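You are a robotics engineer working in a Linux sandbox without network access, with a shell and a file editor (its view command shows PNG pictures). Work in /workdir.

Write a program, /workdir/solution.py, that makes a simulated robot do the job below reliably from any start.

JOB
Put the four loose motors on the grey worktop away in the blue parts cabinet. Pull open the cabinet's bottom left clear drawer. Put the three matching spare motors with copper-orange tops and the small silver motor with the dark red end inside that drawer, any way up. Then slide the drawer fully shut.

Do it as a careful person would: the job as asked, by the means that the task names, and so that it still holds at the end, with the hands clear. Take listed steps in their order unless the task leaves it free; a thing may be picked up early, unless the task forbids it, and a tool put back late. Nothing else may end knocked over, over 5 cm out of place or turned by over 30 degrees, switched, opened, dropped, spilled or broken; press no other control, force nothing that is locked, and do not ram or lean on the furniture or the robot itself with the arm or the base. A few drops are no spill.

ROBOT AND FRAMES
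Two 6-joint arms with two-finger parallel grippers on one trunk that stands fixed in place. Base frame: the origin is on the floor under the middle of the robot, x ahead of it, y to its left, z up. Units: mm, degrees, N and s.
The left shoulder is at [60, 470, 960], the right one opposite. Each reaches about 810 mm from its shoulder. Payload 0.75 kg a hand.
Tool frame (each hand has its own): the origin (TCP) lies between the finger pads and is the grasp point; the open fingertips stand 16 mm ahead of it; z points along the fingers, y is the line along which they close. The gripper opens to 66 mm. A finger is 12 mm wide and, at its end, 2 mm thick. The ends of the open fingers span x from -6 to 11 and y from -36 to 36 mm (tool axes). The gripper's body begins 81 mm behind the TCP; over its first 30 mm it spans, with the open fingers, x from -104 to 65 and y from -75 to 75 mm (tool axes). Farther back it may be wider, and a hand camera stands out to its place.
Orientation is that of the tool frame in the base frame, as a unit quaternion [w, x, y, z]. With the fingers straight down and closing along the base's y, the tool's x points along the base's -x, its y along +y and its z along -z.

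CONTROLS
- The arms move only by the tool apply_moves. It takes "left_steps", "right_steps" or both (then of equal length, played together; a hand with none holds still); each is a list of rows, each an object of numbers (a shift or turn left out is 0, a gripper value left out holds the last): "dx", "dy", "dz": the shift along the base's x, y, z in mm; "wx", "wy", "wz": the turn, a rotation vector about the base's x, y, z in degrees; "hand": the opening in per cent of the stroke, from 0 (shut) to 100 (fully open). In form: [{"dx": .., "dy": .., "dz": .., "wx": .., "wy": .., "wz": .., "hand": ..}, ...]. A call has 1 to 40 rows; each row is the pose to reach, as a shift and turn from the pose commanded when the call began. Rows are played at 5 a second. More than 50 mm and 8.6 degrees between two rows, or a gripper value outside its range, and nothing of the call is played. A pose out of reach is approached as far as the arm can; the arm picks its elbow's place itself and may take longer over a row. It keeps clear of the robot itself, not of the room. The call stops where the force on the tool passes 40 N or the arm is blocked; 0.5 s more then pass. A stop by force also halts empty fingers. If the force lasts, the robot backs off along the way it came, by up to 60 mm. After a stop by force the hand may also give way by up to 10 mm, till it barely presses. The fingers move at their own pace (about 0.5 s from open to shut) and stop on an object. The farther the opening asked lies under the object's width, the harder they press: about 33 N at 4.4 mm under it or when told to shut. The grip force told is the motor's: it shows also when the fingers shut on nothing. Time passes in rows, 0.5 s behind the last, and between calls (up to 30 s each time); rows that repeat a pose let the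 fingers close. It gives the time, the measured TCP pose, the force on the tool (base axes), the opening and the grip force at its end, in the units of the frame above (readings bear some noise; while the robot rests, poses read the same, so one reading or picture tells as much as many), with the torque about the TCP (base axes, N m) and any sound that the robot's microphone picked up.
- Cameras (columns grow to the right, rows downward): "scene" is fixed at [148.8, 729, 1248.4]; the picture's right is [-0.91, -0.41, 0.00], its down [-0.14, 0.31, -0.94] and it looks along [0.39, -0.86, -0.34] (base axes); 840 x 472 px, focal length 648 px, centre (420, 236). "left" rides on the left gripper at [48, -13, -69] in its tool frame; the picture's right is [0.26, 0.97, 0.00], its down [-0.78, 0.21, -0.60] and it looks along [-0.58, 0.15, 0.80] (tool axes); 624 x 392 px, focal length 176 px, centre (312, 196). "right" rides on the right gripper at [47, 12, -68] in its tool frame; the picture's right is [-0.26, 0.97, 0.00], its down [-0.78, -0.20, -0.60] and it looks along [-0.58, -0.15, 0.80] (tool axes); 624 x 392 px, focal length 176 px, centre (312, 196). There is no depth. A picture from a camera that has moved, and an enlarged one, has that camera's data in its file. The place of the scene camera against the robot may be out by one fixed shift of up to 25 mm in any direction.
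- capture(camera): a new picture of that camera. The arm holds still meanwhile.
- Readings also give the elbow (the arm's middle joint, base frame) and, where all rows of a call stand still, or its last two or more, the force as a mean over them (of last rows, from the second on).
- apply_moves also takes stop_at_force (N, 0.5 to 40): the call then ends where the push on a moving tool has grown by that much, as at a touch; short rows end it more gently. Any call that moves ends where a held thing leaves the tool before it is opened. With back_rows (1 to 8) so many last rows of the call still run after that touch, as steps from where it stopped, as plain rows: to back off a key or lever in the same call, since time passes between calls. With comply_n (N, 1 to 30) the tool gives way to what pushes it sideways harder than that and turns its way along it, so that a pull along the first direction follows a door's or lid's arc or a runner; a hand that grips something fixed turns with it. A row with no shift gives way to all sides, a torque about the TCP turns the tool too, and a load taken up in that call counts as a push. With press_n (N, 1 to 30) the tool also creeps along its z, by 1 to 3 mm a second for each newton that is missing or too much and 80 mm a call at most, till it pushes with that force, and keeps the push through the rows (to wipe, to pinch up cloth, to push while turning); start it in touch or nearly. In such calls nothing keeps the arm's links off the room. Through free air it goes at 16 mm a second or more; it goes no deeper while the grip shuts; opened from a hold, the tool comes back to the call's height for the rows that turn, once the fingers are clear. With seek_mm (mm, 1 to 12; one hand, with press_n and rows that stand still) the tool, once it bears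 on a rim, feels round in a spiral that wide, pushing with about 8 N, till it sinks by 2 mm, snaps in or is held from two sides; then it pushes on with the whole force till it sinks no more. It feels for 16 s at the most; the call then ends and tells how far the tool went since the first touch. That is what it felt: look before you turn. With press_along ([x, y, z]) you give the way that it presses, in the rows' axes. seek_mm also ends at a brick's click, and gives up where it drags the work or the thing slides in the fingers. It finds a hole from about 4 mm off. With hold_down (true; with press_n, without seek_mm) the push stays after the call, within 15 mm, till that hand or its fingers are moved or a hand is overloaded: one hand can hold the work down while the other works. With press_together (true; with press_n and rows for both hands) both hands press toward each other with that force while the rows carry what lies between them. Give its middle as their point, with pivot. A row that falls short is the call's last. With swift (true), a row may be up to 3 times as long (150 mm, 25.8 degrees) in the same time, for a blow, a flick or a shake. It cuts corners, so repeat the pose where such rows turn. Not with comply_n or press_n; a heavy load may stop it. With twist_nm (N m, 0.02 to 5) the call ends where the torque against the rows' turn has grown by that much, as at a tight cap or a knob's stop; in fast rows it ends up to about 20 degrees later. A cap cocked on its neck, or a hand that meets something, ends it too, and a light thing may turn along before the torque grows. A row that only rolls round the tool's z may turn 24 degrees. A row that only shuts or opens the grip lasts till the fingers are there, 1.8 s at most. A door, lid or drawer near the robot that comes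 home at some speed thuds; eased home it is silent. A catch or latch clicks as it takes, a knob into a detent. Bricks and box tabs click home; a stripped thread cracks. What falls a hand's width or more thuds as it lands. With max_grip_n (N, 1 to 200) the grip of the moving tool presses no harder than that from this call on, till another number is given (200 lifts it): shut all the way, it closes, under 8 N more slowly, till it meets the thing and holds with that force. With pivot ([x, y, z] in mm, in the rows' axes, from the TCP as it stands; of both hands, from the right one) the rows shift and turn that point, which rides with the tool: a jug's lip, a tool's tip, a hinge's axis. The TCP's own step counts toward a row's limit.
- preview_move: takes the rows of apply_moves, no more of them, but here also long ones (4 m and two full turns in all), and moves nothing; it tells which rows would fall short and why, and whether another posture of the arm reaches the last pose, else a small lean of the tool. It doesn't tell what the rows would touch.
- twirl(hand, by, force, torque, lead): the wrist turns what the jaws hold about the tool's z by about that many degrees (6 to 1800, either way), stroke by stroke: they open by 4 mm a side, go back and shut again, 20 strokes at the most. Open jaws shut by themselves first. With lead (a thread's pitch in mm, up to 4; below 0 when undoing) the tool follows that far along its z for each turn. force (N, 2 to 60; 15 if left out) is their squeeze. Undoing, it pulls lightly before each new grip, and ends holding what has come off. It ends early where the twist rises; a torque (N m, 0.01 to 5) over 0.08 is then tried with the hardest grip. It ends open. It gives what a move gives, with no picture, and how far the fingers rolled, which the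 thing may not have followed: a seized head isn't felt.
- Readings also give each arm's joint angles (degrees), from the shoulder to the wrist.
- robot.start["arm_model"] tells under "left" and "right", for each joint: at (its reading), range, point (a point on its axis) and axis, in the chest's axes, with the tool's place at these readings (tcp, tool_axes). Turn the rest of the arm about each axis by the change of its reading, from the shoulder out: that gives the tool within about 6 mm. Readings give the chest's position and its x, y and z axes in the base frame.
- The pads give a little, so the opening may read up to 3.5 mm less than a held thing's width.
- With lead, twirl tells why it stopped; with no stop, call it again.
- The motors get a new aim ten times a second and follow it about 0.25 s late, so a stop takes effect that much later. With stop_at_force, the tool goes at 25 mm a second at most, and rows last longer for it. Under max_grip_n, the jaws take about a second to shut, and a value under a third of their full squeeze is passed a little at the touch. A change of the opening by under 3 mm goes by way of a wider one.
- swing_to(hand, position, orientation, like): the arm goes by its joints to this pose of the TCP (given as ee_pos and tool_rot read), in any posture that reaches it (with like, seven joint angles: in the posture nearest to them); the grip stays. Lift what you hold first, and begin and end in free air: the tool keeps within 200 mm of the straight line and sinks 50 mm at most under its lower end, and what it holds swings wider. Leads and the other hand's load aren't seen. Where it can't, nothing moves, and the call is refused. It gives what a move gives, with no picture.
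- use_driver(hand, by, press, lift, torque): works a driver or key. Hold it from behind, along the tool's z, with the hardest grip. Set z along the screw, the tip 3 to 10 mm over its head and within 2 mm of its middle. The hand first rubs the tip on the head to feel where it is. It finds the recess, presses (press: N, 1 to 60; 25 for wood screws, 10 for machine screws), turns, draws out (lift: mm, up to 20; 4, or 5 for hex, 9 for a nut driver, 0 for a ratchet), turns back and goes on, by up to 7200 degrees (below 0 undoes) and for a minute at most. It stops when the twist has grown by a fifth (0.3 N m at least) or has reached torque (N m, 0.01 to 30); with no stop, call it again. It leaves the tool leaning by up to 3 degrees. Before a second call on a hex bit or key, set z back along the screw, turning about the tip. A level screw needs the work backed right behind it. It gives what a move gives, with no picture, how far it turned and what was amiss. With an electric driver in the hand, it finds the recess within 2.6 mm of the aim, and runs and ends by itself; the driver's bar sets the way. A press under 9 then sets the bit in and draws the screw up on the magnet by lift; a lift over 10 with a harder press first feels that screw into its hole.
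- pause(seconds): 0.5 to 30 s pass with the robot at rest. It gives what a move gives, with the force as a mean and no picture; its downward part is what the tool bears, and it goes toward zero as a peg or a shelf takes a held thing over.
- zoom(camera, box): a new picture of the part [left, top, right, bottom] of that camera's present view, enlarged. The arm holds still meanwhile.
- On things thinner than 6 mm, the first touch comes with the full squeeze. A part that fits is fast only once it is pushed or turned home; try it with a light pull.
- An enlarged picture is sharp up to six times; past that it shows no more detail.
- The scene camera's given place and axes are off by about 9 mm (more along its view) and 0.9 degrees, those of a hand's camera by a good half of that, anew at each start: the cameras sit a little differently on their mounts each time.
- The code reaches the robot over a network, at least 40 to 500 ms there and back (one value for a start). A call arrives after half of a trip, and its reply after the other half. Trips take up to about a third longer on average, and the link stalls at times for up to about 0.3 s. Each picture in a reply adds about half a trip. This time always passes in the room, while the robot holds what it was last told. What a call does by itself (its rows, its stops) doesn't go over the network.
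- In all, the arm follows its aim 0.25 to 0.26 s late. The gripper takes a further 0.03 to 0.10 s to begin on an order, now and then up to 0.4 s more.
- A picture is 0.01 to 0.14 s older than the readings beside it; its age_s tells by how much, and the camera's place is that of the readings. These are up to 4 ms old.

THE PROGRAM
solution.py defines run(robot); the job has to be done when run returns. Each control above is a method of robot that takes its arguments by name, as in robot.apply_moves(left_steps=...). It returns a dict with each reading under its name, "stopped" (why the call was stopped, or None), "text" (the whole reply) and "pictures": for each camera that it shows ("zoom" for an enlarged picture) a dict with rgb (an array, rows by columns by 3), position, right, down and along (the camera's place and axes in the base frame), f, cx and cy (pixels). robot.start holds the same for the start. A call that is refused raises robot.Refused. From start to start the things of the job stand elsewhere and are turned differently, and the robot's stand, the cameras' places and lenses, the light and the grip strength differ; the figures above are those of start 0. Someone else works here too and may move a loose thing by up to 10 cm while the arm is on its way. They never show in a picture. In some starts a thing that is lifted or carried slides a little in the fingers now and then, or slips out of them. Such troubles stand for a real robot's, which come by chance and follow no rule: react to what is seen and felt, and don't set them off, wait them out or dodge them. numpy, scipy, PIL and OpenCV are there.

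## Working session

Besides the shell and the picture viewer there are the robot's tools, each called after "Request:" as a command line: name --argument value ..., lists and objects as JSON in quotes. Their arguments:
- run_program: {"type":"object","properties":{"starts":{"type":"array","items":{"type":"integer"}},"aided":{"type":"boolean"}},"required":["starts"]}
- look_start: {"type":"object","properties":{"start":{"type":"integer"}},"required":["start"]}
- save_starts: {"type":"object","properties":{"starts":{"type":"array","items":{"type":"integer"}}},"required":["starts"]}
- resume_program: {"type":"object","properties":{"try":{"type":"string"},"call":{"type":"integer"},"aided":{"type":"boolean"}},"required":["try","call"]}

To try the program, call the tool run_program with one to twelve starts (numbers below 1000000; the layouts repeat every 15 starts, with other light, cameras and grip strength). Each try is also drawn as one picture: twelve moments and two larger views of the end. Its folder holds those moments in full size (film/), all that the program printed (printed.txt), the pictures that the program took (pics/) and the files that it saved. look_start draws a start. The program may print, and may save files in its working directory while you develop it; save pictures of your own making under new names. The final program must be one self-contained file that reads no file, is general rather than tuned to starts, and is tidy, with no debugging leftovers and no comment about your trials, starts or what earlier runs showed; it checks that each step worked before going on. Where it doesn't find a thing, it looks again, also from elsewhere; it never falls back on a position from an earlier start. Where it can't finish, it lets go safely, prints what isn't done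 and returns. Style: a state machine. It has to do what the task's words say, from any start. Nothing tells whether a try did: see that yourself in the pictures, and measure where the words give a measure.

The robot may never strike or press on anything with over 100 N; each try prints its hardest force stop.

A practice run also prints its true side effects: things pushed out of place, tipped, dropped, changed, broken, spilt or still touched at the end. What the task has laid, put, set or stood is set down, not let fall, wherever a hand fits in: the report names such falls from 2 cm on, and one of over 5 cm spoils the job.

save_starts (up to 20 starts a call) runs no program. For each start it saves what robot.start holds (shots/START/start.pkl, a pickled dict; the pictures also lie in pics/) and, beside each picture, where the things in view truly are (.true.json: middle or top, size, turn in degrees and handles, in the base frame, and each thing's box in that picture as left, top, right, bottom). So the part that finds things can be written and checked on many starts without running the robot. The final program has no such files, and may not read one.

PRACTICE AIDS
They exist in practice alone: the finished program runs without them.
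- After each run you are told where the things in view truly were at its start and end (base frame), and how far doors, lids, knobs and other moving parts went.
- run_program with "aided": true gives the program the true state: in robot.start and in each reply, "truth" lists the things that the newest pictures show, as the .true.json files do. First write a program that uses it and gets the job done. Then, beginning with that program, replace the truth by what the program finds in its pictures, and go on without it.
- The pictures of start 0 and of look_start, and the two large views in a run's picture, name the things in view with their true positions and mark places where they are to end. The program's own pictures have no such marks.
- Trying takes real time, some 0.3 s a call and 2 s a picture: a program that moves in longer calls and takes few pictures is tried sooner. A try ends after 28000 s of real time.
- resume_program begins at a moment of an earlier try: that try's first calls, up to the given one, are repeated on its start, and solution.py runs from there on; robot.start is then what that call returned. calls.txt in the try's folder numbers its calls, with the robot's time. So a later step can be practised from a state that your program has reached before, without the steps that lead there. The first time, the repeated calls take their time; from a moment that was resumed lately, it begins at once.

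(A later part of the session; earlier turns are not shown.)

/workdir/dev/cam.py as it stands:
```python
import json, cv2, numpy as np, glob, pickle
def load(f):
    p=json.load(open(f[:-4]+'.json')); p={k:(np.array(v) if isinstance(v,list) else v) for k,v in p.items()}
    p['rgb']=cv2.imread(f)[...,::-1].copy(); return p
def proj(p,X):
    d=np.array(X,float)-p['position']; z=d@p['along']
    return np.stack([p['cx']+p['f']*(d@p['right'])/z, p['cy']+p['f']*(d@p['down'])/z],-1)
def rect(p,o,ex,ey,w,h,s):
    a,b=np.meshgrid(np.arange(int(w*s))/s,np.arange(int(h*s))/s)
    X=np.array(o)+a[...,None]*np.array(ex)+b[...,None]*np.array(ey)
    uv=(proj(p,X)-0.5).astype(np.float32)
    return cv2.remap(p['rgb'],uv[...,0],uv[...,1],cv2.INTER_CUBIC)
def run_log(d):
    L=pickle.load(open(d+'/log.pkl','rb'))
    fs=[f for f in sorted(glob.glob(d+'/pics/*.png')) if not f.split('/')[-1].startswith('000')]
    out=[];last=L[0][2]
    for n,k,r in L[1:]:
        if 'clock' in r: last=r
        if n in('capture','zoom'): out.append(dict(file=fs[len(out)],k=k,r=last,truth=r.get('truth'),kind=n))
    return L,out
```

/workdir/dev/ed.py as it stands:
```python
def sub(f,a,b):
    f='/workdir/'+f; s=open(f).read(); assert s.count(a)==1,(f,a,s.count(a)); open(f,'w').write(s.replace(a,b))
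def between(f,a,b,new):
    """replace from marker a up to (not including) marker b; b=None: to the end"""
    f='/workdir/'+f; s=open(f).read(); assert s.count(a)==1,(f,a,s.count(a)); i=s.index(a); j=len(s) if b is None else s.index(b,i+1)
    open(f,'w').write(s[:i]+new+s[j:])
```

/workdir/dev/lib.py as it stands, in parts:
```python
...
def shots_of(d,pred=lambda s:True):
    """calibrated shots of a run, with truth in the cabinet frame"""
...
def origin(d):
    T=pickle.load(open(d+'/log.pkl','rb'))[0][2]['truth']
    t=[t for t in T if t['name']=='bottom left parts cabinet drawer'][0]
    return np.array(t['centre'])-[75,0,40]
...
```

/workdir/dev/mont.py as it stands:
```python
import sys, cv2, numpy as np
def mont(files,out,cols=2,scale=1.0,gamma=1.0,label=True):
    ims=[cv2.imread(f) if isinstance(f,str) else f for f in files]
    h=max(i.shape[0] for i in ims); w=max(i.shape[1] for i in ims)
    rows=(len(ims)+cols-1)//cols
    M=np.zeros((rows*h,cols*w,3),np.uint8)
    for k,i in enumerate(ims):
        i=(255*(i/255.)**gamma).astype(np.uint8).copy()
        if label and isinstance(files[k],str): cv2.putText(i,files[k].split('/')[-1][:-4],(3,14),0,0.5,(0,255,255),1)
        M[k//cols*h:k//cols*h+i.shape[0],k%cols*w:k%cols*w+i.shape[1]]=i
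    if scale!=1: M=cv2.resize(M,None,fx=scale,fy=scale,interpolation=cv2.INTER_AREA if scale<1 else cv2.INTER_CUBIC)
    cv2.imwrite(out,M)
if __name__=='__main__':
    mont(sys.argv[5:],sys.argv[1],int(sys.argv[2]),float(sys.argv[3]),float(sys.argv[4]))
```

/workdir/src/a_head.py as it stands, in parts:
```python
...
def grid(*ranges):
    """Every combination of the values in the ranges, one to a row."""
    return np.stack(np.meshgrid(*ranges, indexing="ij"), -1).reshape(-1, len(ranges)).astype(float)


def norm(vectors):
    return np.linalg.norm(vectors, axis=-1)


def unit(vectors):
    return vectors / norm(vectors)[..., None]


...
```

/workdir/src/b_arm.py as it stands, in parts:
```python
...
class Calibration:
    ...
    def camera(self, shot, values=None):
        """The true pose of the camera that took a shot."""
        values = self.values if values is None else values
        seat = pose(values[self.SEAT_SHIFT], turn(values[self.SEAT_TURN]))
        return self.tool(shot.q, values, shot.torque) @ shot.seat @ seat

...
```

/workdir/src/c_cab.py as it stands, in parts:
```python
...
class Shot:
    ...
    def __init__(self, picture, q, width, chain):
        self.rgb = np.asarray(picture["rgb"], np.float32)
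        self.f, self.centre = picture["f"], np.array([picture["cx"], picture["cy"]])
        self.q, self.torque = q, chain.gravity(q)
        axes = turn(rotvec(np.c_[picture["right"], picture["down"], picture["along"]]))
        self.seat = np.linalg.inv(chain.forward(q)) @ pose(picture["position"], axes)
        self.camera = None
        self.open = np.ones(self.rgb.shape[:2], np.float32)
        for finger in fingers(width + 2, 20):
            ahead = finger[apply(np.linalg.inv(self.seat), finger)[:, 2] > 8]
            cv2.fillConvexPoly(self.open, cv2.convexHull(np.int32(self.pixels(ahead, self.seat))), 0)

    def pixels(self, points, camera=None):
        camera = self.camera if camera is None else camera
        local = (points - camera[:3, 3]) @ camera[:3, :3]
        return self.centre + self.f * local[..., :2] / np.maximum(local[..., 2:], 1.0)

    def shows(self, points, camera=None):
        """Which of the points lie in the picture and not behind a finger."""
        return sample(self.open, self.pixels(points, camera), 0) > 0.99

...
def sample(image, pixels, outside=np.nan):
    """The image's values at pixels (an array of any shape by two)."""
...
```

View /workdir/dev/m.png

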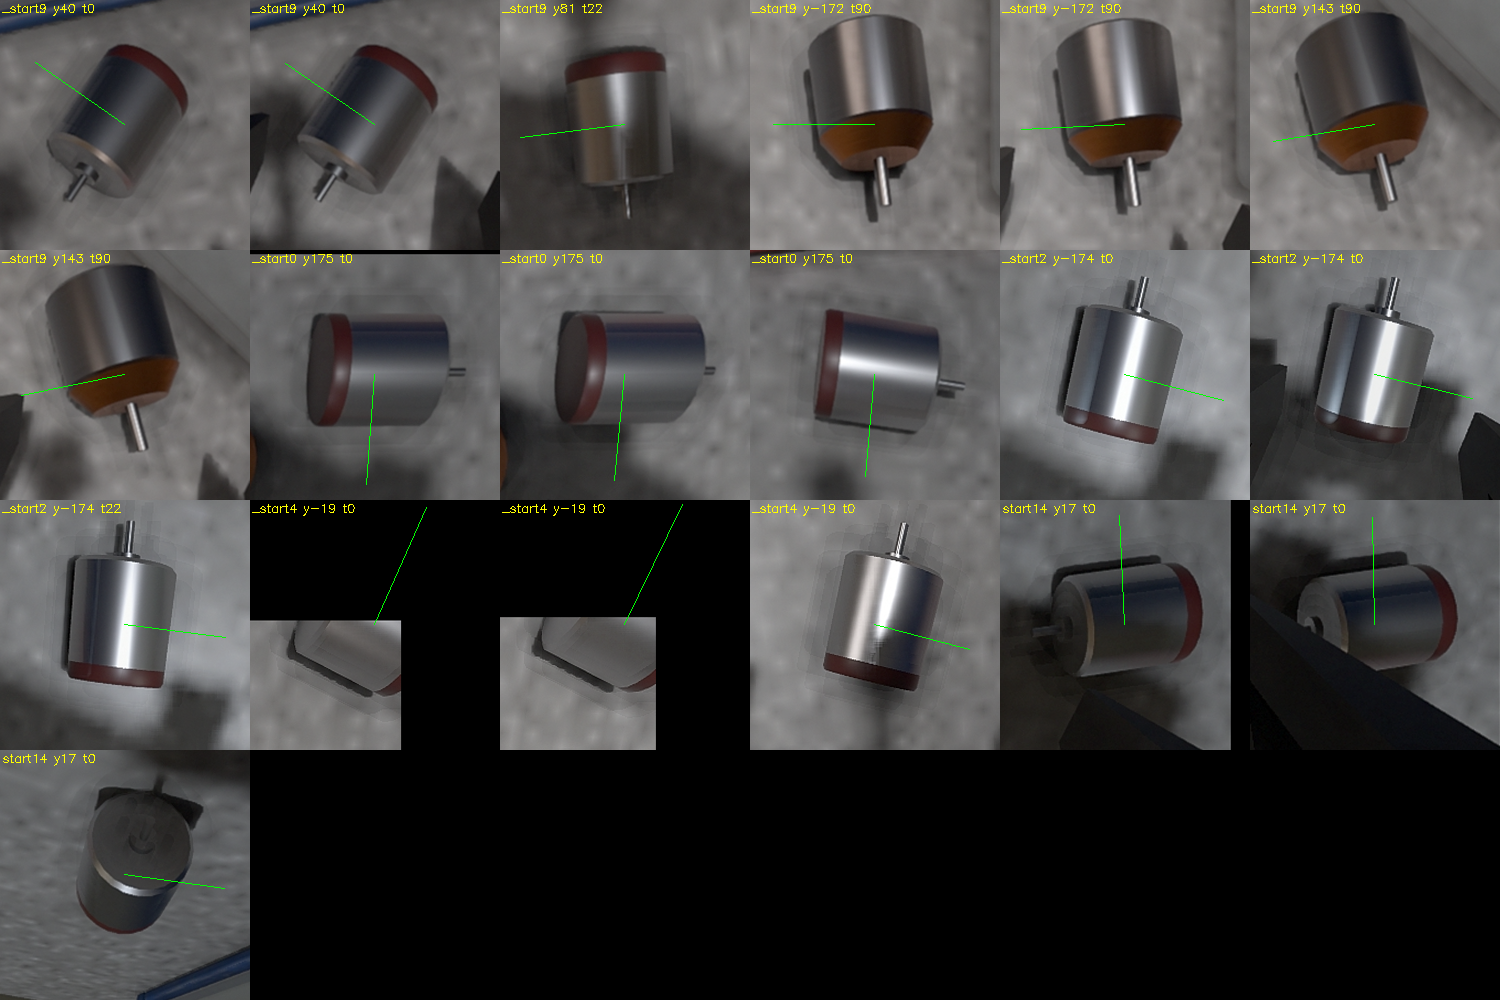

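```bash
cd /workdir; cat > dev/t15.py <<'E'
from lib import *
np.set_printoptions(precision=2)
def chroma(s):
    im=cv2.GaussianBlur(s.rgb,(0,0),0.9)
    top=grid(np.arange(-345,0,6),np.arange(-395,100,6),[0]); top=top[s.shows(top)]
    v=sample(im,s.pixels(top)); g=np.median(v,0) if len(v)>20 else np.ones(3)
    L=np.log(im*g.mean()/g+8); return np.dstack([L[...,0]-L[...,1],L[...,1]-L[...,2],im.mean(2)]),top,g
for d in sys.argv[1:]:
    o=origin(d); A={k:[] for k in('copper','band','body','pencil','top')}; G=[]
    for s in shots_of(d,lambda s:s['k']['tag'] in('approach','survey') and s['kind']=='zoom')[:30]:
        C,top,g=chroma(s); G.append(g); far=np.ones(len(top),bool)
        for t in s.truth:
            if 'centre' not in t: continue
            c=np.array(t['centre'])-o; a=np.radians(t.get('yaw',0)); P={}
            if t['name']=='spare motor' and t['tilt']<5 and c[2]<22:
                u=np.radians(np.arange(0,360,30)); P['copper']=np.concatenate([c+np.c_[r*np.cos(u),r*np.sin(u),0*u+z] for r,z in((6,9),(10,7))])
            if t['name']=='small brushed motor' and c[2]<14:
                ax=np.array([np.sin(a),-np.cos(a),0]); v=unit(s.camera[:3,3]-c); sd=unit(np.cross(ax,v)); tt=np.cross(sd,ax); u=np.radians(np.arange(40,141,20))[:,None]
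                P['band']=c+11.7*ax+12*(np.cos(u)*sd+np.sin(u)*tt); P['body']=np.concatenate([c+z*ax+12*(np.cos(u)*sd+np.sin(u)*tt) for z in(-8,0,5)])
            if t['name']=='pencil': P['pencil']=c+np.linspace(-50,50,9)[:,None]*[np.cos(a),np.sin(a),0]
            if 'motor' in t['name'] or t['name']=='pencil': far&=norm(top-c)>(45 if 'motor' in t['name'] else 100)
            for k,p in P.items(): A[k].append(sample(C,s.pixels(p[s.shows(p)]))) if s.shows(p).any() else 0
        if far.any(): A['top'].append(sample(C,s.pixels(top[far])))
    print(d,np.median(G,0))
    for k,v in A.items():
        if v: v=np.concatenate(v); print('   %-7s'%k,'a',np.percentile(v[:,0],[2,15,50,98]),'b',np.percentile(v[:,1],[2,15,50,98]),'L',np.percentile(v[:,2],[2,50,98]).round())
E
python3 dev/t15.py runs/009_start13 runs/010_start{9,0,1} runs/011_start{2,4,14}
```

```text
runs/009_start13 [nan nan nan]
   copper  a [nan nan nan nan] b [nan nan nan nan] L [ 12.  38. 161.]
   band    a [0.24 0.4  0.5  0.68] b [-0.03 -0.01  0.06  0.19] L [ 8. 20. 56.]
   body    a [-0.15 -0.07  0.03  0.15] b [-0.34 -0.2  -0.03  0.18] L [22. 42. 68.]
   pencil  a [0.67 0.94 1.01 1.1 ] b [-0.13 -0.01  0.03  0.07] L [18. 56. 78.]
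   top     a [nan nan nan nan] b [nan nan nan nan] L [nan nan nan]
runs/010_start9 [86.96 83.72 82.27]
   copper  a [0.05 0.41 0.56 0.8 ] b [0.01 0.33 0.7  0.9 ] L [12. 35. 86.]
   band    a [-0.01  0.02  0.22  0.8 ] b [-0.38 -0.11 -0.    0.09] L [14. 36. 76.]
   body    a [-0.12 -0.07  0.    0.17] b [-0.21 -0.17 -0.01  0.16] L [19. 44. 63.]
   pencil  a [0.94 0.97 1.02 1.13] b [-0.06 -0.01  0.02  0.09] L [26. 58. 66.]
   top     a [-0.06 -0.02 -0.    0.06] b [-0.08 -0.02 -0.    0.12] L [ 20.  86. 123.]
runs/010_start0 [nan nan nan]
   copper  a [nan nan nan nan] b [nan nan nan nan] L [ 8. 25. 72.]
   band    a [nan nan nan nan] b [nan nan nan nan] L [15. 28. 88.]
   body    a [nan nan nan nan] b [nan nan nan nan] L [ 23.  50. 211.]
   pencil  a [nan nan nan nan] b [nan nan nan nan] L [20. 44. 53.]
   top     a [nan nan nan nan] b [nan nan nan nan] L [nan nan nan]
runs/010_start1 [nan nan nan]
   copper  a [nan nan nan nan] b [nan nan nan nan] L [ 11.  45. 172.]
   band    a [0.07 0.3  0.54 0.63] b [-0.09 -0.04  0.02  0.09] L [21. 31. 84.]
   body    a [-0.06 -0.02  0.01  0.15] b [-0.1  -0.03  0.02  0.13] L [ 37.  61. 159.]
   pencil  a [0.94 0.97 1.02 1.11] b [0.03 0.05 0.06 0.15] L [25. 55. 60.]
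   top     a [nan nan nan nan] b [nan nan nan nan] L [nan nan nan]
runs/011_start2 [nan nan nan]
   copper  a [nan nan nan nan] b [nan nan nan nan] L [nan nan nan]
   band    a [nan nan nan nan] b [nan nan nan nan] L [15. 38. 86.]
   body    a [nan nan nan nan] b [nan nan nan nan] L [ 31.  65. 239.]
   pencil  a [nan nan nan nan] b [nan nan nan nan] L [34. 50. 94.]
   top     a [nan nan nan nan] b [nan nan nan nan] L [nan nan nan]
runs/011_start4 [nan nan nan]
   copper  a [nan nan nan nan] b [nan nan nan nan] L [ 11.  33. 126.]
   band    a [nan nan nan nan] b [nan nan nan nan] L [  9.  29. 112.]
   body    a [nan nan nan nan] b [nan nan nan nan] L [ 26.  63. 221.]
   pencil  a [nan nan nan nan] b [nan nan nan nan] L [19. 52. 59.]
   top     a [nan nan nan nan] b [nan nan nan nan] L [nan nan nan]
runs/011_start14 [nan nan nan]
   copper  a [nan nan nan nan] b [nan nan nan nan] L [  7.  30. 143.]
   band    a [nan nan nan nan] b [nan nan nan nan] L [16. 33. 82.]
   body    a [nan nan nan nan] b [nan nan nan nan] L [17. 35. 70.]
   pencil  a [nan nan nan nan] b [nan nan nan nan] L [16. 50. 56.]
   top     a [nan nan nan nan] b [nan nan nan nan] L [nan nan nan]
```

```bash
cd /workdir; python3 - <<'E'
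import sys; sys.path.insert(0,'/workdir/dev')
from ed import *
sub('src/c_cab.py','''        self.open = np.ones(self.rgb.shape[:2], np.float32)
''','''        self.open = np.pad(np.ones_like(self.rgb[1:-1, 1:-1, 0]), 1)
''')
E
python3 dev/t15.py runs/009_start13 runs/010_start{0,1} runs/011_start{2,4,14}
```

```text
runs/009_start13 [95.17 90.75 85.77]
   copper  a [0.17 0.46 0.56 0.8 ] b [0.1  0.47 0.71 0.99] L [ 12.  38. 161.]
   band    a [0.24 0.4  0.51 0.68] b [-0.03 -0.01  0.06  0.19] L [ 8. 20. 56.]
   body    a [-0.15 -0.07  0.03  0.15] b [-0.34 -0.2  -0.03  0.17] L [22. 42. 68.]
   pencil  a [0.67 0.94 1.01 1.1 ] b [-0.13 -0.02  0.03  0.07] L [18. 56. 78.]
   top     a [-0.07 -0.02 -0.    0.08] b [-0.1  -0.03  0.    0.12] L [ 19.  92. 135.]
runs/010_start0 [78.6  77.11 75.93]
   copper  a [0.07 0.45 0.57 0.71] b [0.   0.39 0.64 0.85] L [ 8. 25. 72.]
   band    a [0.07 0.17 0.47 0.73] b [-0.07 -0.04 -0.02  0.04] L [15. 28. 88.]
   body    a [-0.14 -0.07 -0.02  0.01] b [-0.29 -0.17 -0.03  0.02] L [ 23.  50. 211.]
   pencil  a [0.02 0.99 1.04 1.15] b [-0.02  0.01  0.03  0.07] L [20. 44. 53.]
   top     a [-0.08 -0.04 -0.    0.04] b [-0.07 -0.05  0.    0.09] L [ 17.  82. 113.]
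runs/010_start1 [95.13 95.71 92.09]
   copper  a [0.32 0.47 0.54 0.71] b [0.38 0.58 0.69 0.93] L [ 11.  45. 172.]
   band    a [0.06 0.3  0.53 0.63] b [-0.08 -0.03  0.02  0.09] L [21. 31. 84.]
   body    a [-0.08 -0.03  0.01  0.15] b [-0.09 -0.03  0.02  0.13] L [ 37.  61. 159.]
   pencil  a [0.94 0.97 1.02 1.11] b [0.03 0.05 0.06 0.15] L [25. 55. 60.]
   top     a [-0.05 -0.02 -0.    0.08] b [-0.04 -0.01 -0.    0.16] L [ 23.  92. 139.]
runs/011_start2 [82.8  83.45 84.3 ]
   copper  a [0.16 0.46 0.57 0.68] b [0.08 0.51 0.71 0.89] L [ 12.  31. 137.]
   band    a [0.08 0.19 0.32 0.68] b [-0.06 -0.03 -0.    0.05] L [15. 38. 86.]
   body    a [-0.09 -0.04 -0.01  0.05] b [-0.18 -0.1  -0.02  0.02] L [ 31.  65. 239.]
   pencil  a [-0.    0.85  1.01  1.19] b [-0.03 -0.01  0.02  0.1 ] L [34. 50. 94.]
   top     a [-0.04 -0.01 -0.    0.03] b [-0.06 -0.01  0.    0.05] L [ 27.  81. 118.]
runs/011_start4 [82.18 80.7  80.03]
   copper  a [0.16 0.48 0.56 0.72] b [0.1  0.42 0.67 0.88] L [ 11.  33. 126.]
   band    a [-0.    0.14  0.48  0.75] b [-0.08 -0.03  0.01  0.07] L [  9.  29. 112.]
   body    a [-0.06 -0.03  0.    0.04] b [-0.26 -0.14 -0.01  0.03] L [ 26.  63. 221.]
   pencil  a [0.94 0.97 1.04 1.16] b [-0.06 -0.01  0.03  0.08] L [19. 52. 59.]
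   top     a [-0.05 -0.02 -0.    0.05] b [-0.05 -0.03 -0.    0.1 ] L [ 22.  82. 131.]
runs/011_start14 [74.87 75.28 75.6 ]
   copper  a [0.11 0.47 0.55 0.72] b [0.03 0.43 0.64 0.9 ] L [  7.  30. 143.]
   band    a [-0.01 -0.01  0.3   0.71] b [-0.06 -0.03 -0.    0.03] L [16. 33. 82.]
   body    a [-0.17 -0.08 -0.    0.22] b [-0.28 -0.17 -0.01  0.13] L [17. 35. 70.]
   pencil  a [0.85 0.96 1.01 1.11] b [0.02 0.03 0.05 0.18] L [16. 50. 56.]
   top     a [-0.06 -0.02 -0.    0.07] b [-0.08 -0.03 -0.    0.14] L [ 14.  80. 111.]
```

```bash
cd /workdir; wc -l src/* dev/*.py; ls runs | tail -30
```

```text
    86 src/a_head.py
   160 src/b_arm.py
    34 src/b_shape.py
   122 src/b_things.py
   135 src/c_cab.py
   148 src/d_hand.py
    76 src/e_sight.py
   222 src/f_plan.py
   336 src/g_job.py
     5 dev/build.py
    15 dev/calls.py
    20 dev/cam.py
     6 dev/ed.py
   108 dev/fit0.py
    49 dev/fit1.py
    14 dev/fr.py
     6 dev/hook.py
    42 dev/kin1.py
     9 dev/lg.py
    23 dev/lib.py
    14 dev/mont.py
    16 dev/notes.py
    13 dev/p1.py
    24 dev/p2.py
    43 dev/p3.py
    49 dev/p4.py
    37 dev/probe_lib.py
    15 dev/show_starts.py
    21 dev/stub.py
     7 dev/t1.py
    20 dev/t10.py
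    30 dev/t11.py
    12 dev/t12.py
     6 dev/t13.py
    24 dev/t14.py
    26 dev/t15.py
    16 dev/t2.py
     9 dev/t3.py
    15 dev/t4.py
     6 dev/t5.py
    18 dev/t6.py
     9 dev/t7.py
     6 dev/t8.py
    26 dev/t9.py
    26 dev/tcal.py
    35 dev/tplan.py
    15 dev/trace.py
    22 dev/wrap.py
  2176 total
002_start10
002_start7
003_start10
003_start3
003_start6
004_start13
004_start3
004_start5
005_start13
005_start8
006_start13
006_start8
007_start12
007_start7
008_start13
008_start4
009_start13
010_start0
010_start1
010_start10
010_start9
011_start14
011_start2
011_start4
```

```bash
cd /workdir; cat src/a_head.py src/b_things.py src/c_cab.py
```

```text
"""Put the four loose motors away in the bottom left drawer of the parts cabinet.

The left hand does the work. It first calibrates its arm and camera on the
labels of the cabinet; from then on everything is in the cabinet frame: the
origin lies on the worktop under the middle of the drawer's front, x points
into the cabinet, y to the left and z up (mm, degrees).
"""
from contextlib import suppress
from dataclasses import dataclass, replace
from functools import cache
from itertools import product

import cv2
import numpy as np
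from scipy.optimize import least_squares
from scipy.spatial.transform import Rotation

# The cabinet and its drawers.
PITCH_Y, PITCH_Z = 97.0, 97.33
CABINET_Y, CABINET_TOP, CABINET_DEPTH = (-345.5, 54.5), 300.0, 150.0
LABEL_HALF, LABEL_Z = (25.0, 6.5), 77.0
FRAME_DEPTH = 4.5
TAB_HALF, TAB_LENGTH, TAB_Z = 27.5, 16.0, 57.0
DRAWER_HALF, DRAWER_FLOOR, DRAWER_RIM, DRAWER_INSIDE = 43.5, 12.0, 94.0, (4.0, 149.0)
TRAVEL = 125.0

# The worktop in front of the cabinet, and the other things on it.
WORKTOP_HEIGHT, WORKTOP_X, WORKTOP_Y = 780.0, (-345.0, 0.0), (-395.0, 100.0)
POT_RADIUS, POT_HEIGHT = 40.0, 98.0
PENCIL_RADIUS = 4.0

STROKE = 66.0
UP = np.array([0.0, 0.0, 1.0])


class Trouble(Exception):
    """A step did not work out; the message says which."""


# ---------------------------------------------------------------- geometry

def turn(rotvec):
    return Rotation.from_rotvec(rotvec, degrees=True).as_matrix()


def rotvec(matrix):
    return Rotation.from_matrix(matrix).as_rotvec(degrees=True)


def pose(position, axes=np.eye(3)):
    """A frame, or a stack of frames, as 4 by 4 matrices."""
    out = np.zeros(np.broadcast_shapes(np.shape(position)[:-1], axes.shape[:-2]) + (4, 4))
    out[..., :3, :3], out[..., :3, 3], out[..., 3, 3] = axes, position, 1
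    return out


def moved(frame, shift):
    return pose(frame[:3, 3] + shift, frame[:3, :3])


def apply(frame, points):
    return np.asarray(points, float) @ frame[:3, :3].T + frame[:3, 3]


def aim(heading, tilt, roll=0.0):
    """Tool axes with the fingers leaning by tilt from straight down toward heading."""
    angles = np.stack(np.broadcast_arrays(heading, 180 - np.asarray(tilt), roll), -1)
    return Rotation.from_euler("ZYZ", angles, degrees=True).as_matrix()


def grid(*ranges):
    """Every combination of the values in the ranges, one to a row."""
    return np.stack(np.meshgrid(*ranges, indexing="ij"), -1).reshape(-1, len(ranges)).astype(float)


def norm(vectors):
    return np.linalg.norm(vectors, axis=-1)


def unit(vectors):
    return vectors / norm(vectors)[..., None]


def angle_about(axis, a, b):
    """The turn about axis that brings direction a closest to b."""
    return np.degrees(np.arctan2(np.cross(a, b) @ axis, (a * b).sum(-1) - (a @ axis) * (b @ axis)))
# ---------------------------------------------------------------- the things

@dataclass(frozen=True)
class Kind:
    """A type of motor, measured along its axis from the point where it is gripped."""

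    name: str
    count: int
    radius: float
    stations: tuple  # the plain end, the start of the coloured part, the coloured end
    end_radius: float
    shaft: tuple


SPARE = Kind("spare motor", 3, 14.0, (-12.0, 7.0, 16.0), 9.0, (16.0, 27.0))
SMALL = Kind("small motor", 1, 12.0, (-13.5, 10.0, 13.5), 12.0, (-21.0, -13.5))
KINDS = (SPARE, SMALL)


def cylinder_distance(points, origin, axis, span, radius):
    """The least distance of the points from a cylinder; 0 if one is inside."""
    offset = points - origin
    along = offset @ axis
    aside = np.sqrt(np.maximum(np.einsum("ni,ni->n", offset, offset) - along ** 2, 0)) - radius
    beyond = np.maximum(span[0] - along, along - span[1])
    return np.sqrt((np.maximum(aside, 0) ** 2 + np.maximum(beyond, 0) ** 2).min())


def box_distance(points, low, high):
    """The least distance of the points from a box; 0 if one is inside."""
    return np.sqrt(sum((values - np.clip(values, a, b)) ** 2 for values, a, b in zip(points.T, low, high)).min())


@dataclass(eq=False)
class Motor:
    kind: Kind
    centre: np.ndarray
    axis: np.ndarray  # toward the coloured end
    score: float = 0.0

    @property
    def lying(self):
        return abs(self.axis[2]) < 0.5

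    def seen_from(self, frame):
        """The same motor with its place carried through frame."""
        return replace(self, centre=apply(frame, self.centre), axis=frame[:3, :3] @ self.axis)

    def points(self):
        """Points on its outline."""
        kind, angles = self.kind, np.radians(np.arange(0, 360, 30))[:, None]
        side = unit(np.cross(self.axis, [0.6, 0.8, 0.01] if not self.lying else UP))
        ring = np.cos(angles) * side + np.sin(angles) * np.cross(self.axis, side)
        rings = zip(kind.stations + kind.shaft, (kind.radius, kind.radius, kind.end_radius, 1, 1))
        return self.centre + np.concatenate([along * self.axis + radius * ring for along, radius in rings])

    def distance(self, points):
        kind = self.kind
        return min(cylinder_distance(points, self.centre, self.axis, kind.stations[::2], kind.radius),
                   cylinder_distance(points, self.centre, self.axis, kind.shaft, 2))


@dataclass
class World:
    """What the hand has to keep clear of."""

    drawer: float = 0.0  # how far it is out
    motors: tuple = ()  # those on the worktop
    pot: np.ndarray = None  # the middle of its foot
    pencil: np.ndarray = None  # its two ends

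    def without(self, motor):
        return replace(self, motors=tuple(other for other in self.motors if other is not motor))

    def cabinet_room(self, points):
        """Distance to the cabinet and the handles of its shut drawers."""
        far = CABINET_Y[0] + TAB_HALF
        boxes = [([0, CABINET_Y[0], 0], [CABINET_DEPTH, CABINET_Y[1], CABINET_TOP])]
        for row, near in enumerate((TAB_HALF - PITCH_Y, TAB_HALF, TAB_HALF)):
            height = TAB_Z + row * PITCH_Z
            boxes.append(([-TAB_LENGTH, far, height - 3], [0, near, height + 3]))
        return min(box_distance(points, *box) for box in boxes)

    def drawer_room(self, points):
        """Distance to the drawer, taken as solid, and its handle."""
        front = -self.drawer
        boxes = (([front, -DRAWER_HALF, 8], [1, DRAWER_HALF, DRAWER_RIM]),
                 ([front - TAB_LENGTH, -TAB_HALF, TAB_Z - 3], [front, TAB_HALF, TAB_Z + 3]))
        return min(box_distance(points, *box) for box in boxes)

    def loose_room(self, points):
        """Distance to the things that stand on the worktop."""
        rooms = [motor.distance(points) for motor in self.motors]
        if self.pot is not None:
            rooms.append(cylinder_distance(points, self.pot, UP, (0, POT_HEIGHT), POT_RADIUS + 4))
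        if self.pencil is not None:
            span = self.pencil[1] - self.pencil[0]
            rooms.append(cylinder_distance(points, self.pencil[0], unit(span), (0, norm(span)), PENCIL_RADIUS) + 2)
        return min(rooms, default=np.inf)

    def room(self, points):
        """Distance to anything but the worktop."""
        low = points[points[:, 2] < max(POT_HEIGHT, points[:, 2].min()) + 20]
        return min(self.cabinet_room(points), self.drawer_room(low), self.loose_room(low))

    def in_drawer(self, motor):
        return motor.centre[0] > -self.drawer and abs(motor.centre[1]) < DRAWER_HALF

    def in_drawer_way(self, motor):
        way = [-TRAVEL - 2, -DRAWER_HALF, 0], [0, DRAWER_HALF, DRAWER_RIM]
        return box_distance(motor.points(), *way) < 6


def merged(fresh, known):
    """The fresh motors, and those of the known ones that stand elsewhere."""
    return (*fresh, *(old for old in known if all(norm(old.centre - new.centre) > 20 for new in fresh)))


def likeliest(motors):
    """No more motors of a kind than there are."""
    ranked = sorted(motors, key=lambda motor: -motor.score)
    return tuple(motor for kind in KINDS for motor in [m for m in ranked if m.kind is kind][:kind.count])
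# ---------------------------------------------------------------- pictures

class Shot:
    """A picture of the hand camera with the joint readings that go with it."""

    def __init__(self, picture, q, width, chain):
        self.rgb = np.asarray(picture["rgb"], np.float32)
        self.f, self.centre = picture["f"], np.array([picture["cx"], picture["cy"]])
        self.q, self.torque = q, chain.gravity(q)
        axes = turn(rotvec(np.c_[picture["right"], picture["down"], picture["along"]]))
        self.seat = np.linalg.inv(chain.forward(q)) @ pose(picture["position"], axes)
        self.camera = None
        self.open = np.pad(np.ones_like(self.rgb[1:-1, 1:-1, 0]), 1)
        for finger in fingers(width + 2, 20):
            ahead = finger[apply(np.linalg.inv(self.seat), finger)[:, 2] > 8]
            cv2.fillConvexPoly(self.open, cv2.convexHull(np.int32(self.pixels(ahead, self.seat))), 0)

    def pixels(self, points, camera=None):
        camera = self.camera if camera is None else camera
        local = (points - camera[:3, 3]) @ camera[:3, :3]
        return self.centre + self.f * local[..., :2] / np.maximum(local[..., 2:], 1.0)

    def shows(self, points, camera=None):
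        """Which of the points lie in the picture and not behind a finger."""
        return sample(self.open, self.pixels(points, camera), 0) > 0.99

    def scale(self, points):
        """Pixels for each mm at the points."""
        return self.f / np.linalg.norm(points - self.camera[:3, 3], axis=-1)

    def on_level(self, pixels, height):
        """The points at this height that the pixels show."""
        flat = (np.asarray(pixels, float) - self.centre) / self.f
        rays = np.concatenate([flat, np.ones(flat.shape[:-1] + (1,))], -1) @ self.camera[:3, :3].T
        return self.camera[:3, 3] + rays * (height - self.camera[2, 3]) / np.minimum(rays[..., 2:], -1e-3)


def sample(image, pixels, outside=np.nan):
    """The image's values at pixels (an array of any shape by two)."""
    flat = (pixels.reshape(-1, 2) - 0.5).astype(np.float32)
    count = len(flat)
    flat = np.resize(flat, (-(-count // 1024), 1024, 2))
    values = cv2.remap(image, flat, None, cv2.INTER_LINEAR, borderValue=(outside,) * 4)
    return values.reshape((-1,) + image.shape[2:])[:count].reshape(pixels.shape[:-1] + image.shape[2:])


# ---------------------------------------------------------------- seeing the cabinet

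LABELS = np.array([[0, -PITCH_Y * column, LABEL_Z + PITCH_Z * row]
                   for row in range(3) for column in range(4)])


def frame_points():
    """Points on the blue bars of the cabinet's front, and to either side of each."""
    bars = [([FRAME_DEPTH, y, z + PITCH_Z * row], [0, 14, 0])
            for y in (49, -48.5, -145.5, -242.5, -340) for row in range(3) for z in (28, 52, 76)]
    bars += [([FRAME_DEPTH, y - PITCH_Y * column, z], [0, 0, 14])
             for z in (4, 101, 198.3, 296) for column in range(4) for y in (-24, 0, 24)]
    middle, across = np.array(bars).transpose(1, 0, 2)
    return np.array([middle, middle + across, middle - across])


def match_frame(shot, guesses):
    """The camera pose near one of the guesses that best lays the blue bars on the picture."""
    smooth = cv2.GaussianBlur(shot.rgb, (0, 0), 0.7)
    blue = np.log((smooth[..., 2] + 12) / (smooth[..., 0] + 12))
    points = frame_points()
    middle = points[0].mean(0)
    per_mm = shot.f / np.linalg.norm(guesses[:, :3, 3].mean(0) - middle)
    random = np.random.default_rng(0)
    cameras = guesses
    for blur, keep, angle, shift in ((4.5, 60, 2.5, 8), (3, 20, 1.5, 4), (2, 8, 0.8, 2),
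                                     (1.5, 4, 0.4, 1), (1.5, 1, 0, 0)):
        image = cv2.GaussianBlur(blue, (0, 0), blur * per_mm)
        scores = []
        for part in np.array_split(cameras, 1 + len(cameras) // 1500):
            local = (points.reshape(1, -1, 3) - part[:, None, :3, 3]) @ part[:, :3, :3]
            pixels = shot.centre + shot.f * local[..., :2] / np.maximum(local[..., 2:], 1.0)
            on, left, right = sample(image, pixels).reshape(len(part), 3, -1).transpose(1, 0, 2)
            ridge = np.clip(on - np.maximum(left, right), -0.03, None)
            scores.append(np.nansum(ridge / (1 + ridge), 1))
        scores = np.concatenate(scores)
        best = cameras[np.argsort(-scores)[:keep]]
        cameras = best[random.integers(len(best), size=2500)]
        swing = turn(random.normal(0, angle, (len(cameras), 3)))
        cameras[:, :3, :3] = swing @ cameras[:, :3, :3]
        cameras[:, :3, 3] = (np.einsum("nij,nj->ni", swing, cameras[:, :3, 3] - middle) + middle
                             + random.normal(0, shift, (len(cameras), 3)) * [1.5, 0.7, 0.7])
        cameras[:len(best)] = best
    return best[0], scores.max()


def lightness(shot):
    return np.log(shot.rgb[..., :2].mean(2) + 10)


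def warmth(shot):
    return np.log((shot.rgb[..., 0] + 10) / (shot.rgb[..., 2] + 10))


def find_label(shot, light, camera, middle, reach):
    """The middle of a drawer's label near where it is expected, or None."""
    middle, step = np.array(middle, float), 0.125
    for axis, span in ((2, reach), (1, reach), (2, 1.5), (1, 1.5)):
        half, breadth = LABEL_HALF[axis - 1], LABEL_HALF[2 - axis] - 2.5
        across = np.arange(-half - span - 1.5, half + span + 1.51, step)
        points = np.zeros((len(across), 21, 3)) + middle
        points[..., axis] += across[:, None]
        points[..., 3 - axis] += np.linspace(-breadth, breadth, 21)
        pixels = shot.pixels(points, camera)
        profile = sample(light, pixels).mean(1)
        if np.isnan(profile).any() or np.linalg.norm(pixels[-1, 10] - pixels[0, 10]) < 0.8 * np.ptp(across):
            return None
        rise = profile[12:] - profile[:-12]
        apart = int(round(2 * half / step))
        edges = np.minimum(rise[:-apart], -rise[apart:])
        peak = int(np.argmax(edges))
        if edges[peak] < 0.07 or not 5 <= peak < len(edges) - 5:
            return None
        places = []
        for sign, index in ((1, peak), (-1, peak + apart)):
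            near = np.arange(max(index - 10, 0), min(index + 11, len(rise)))
            weight = np.clip(sign * rise[near] - 0.5 * (sign * rise[near]).max(), 0, None)
            places.append(weight @ across[near + 6] / weight.sum())
        middle[axis] += np.mean(places)
        if span < reach and abs(places[1] - places[0] - 2 * half) > 0.9 + 0.02 * half:
            return None
    return middle


def find_labels(shot, camera, labels, reach):
    """Pairs of points: the middle of each label that the shot shows, and where it seems to be."""
    light = lightness(shot)
    found = [(label, find_label(shot, light, camera, label, reach)) for label in labels]
    return np.array([pair for pair in found if pair[1] is not None]).reshape(-1, 2, 3)
```

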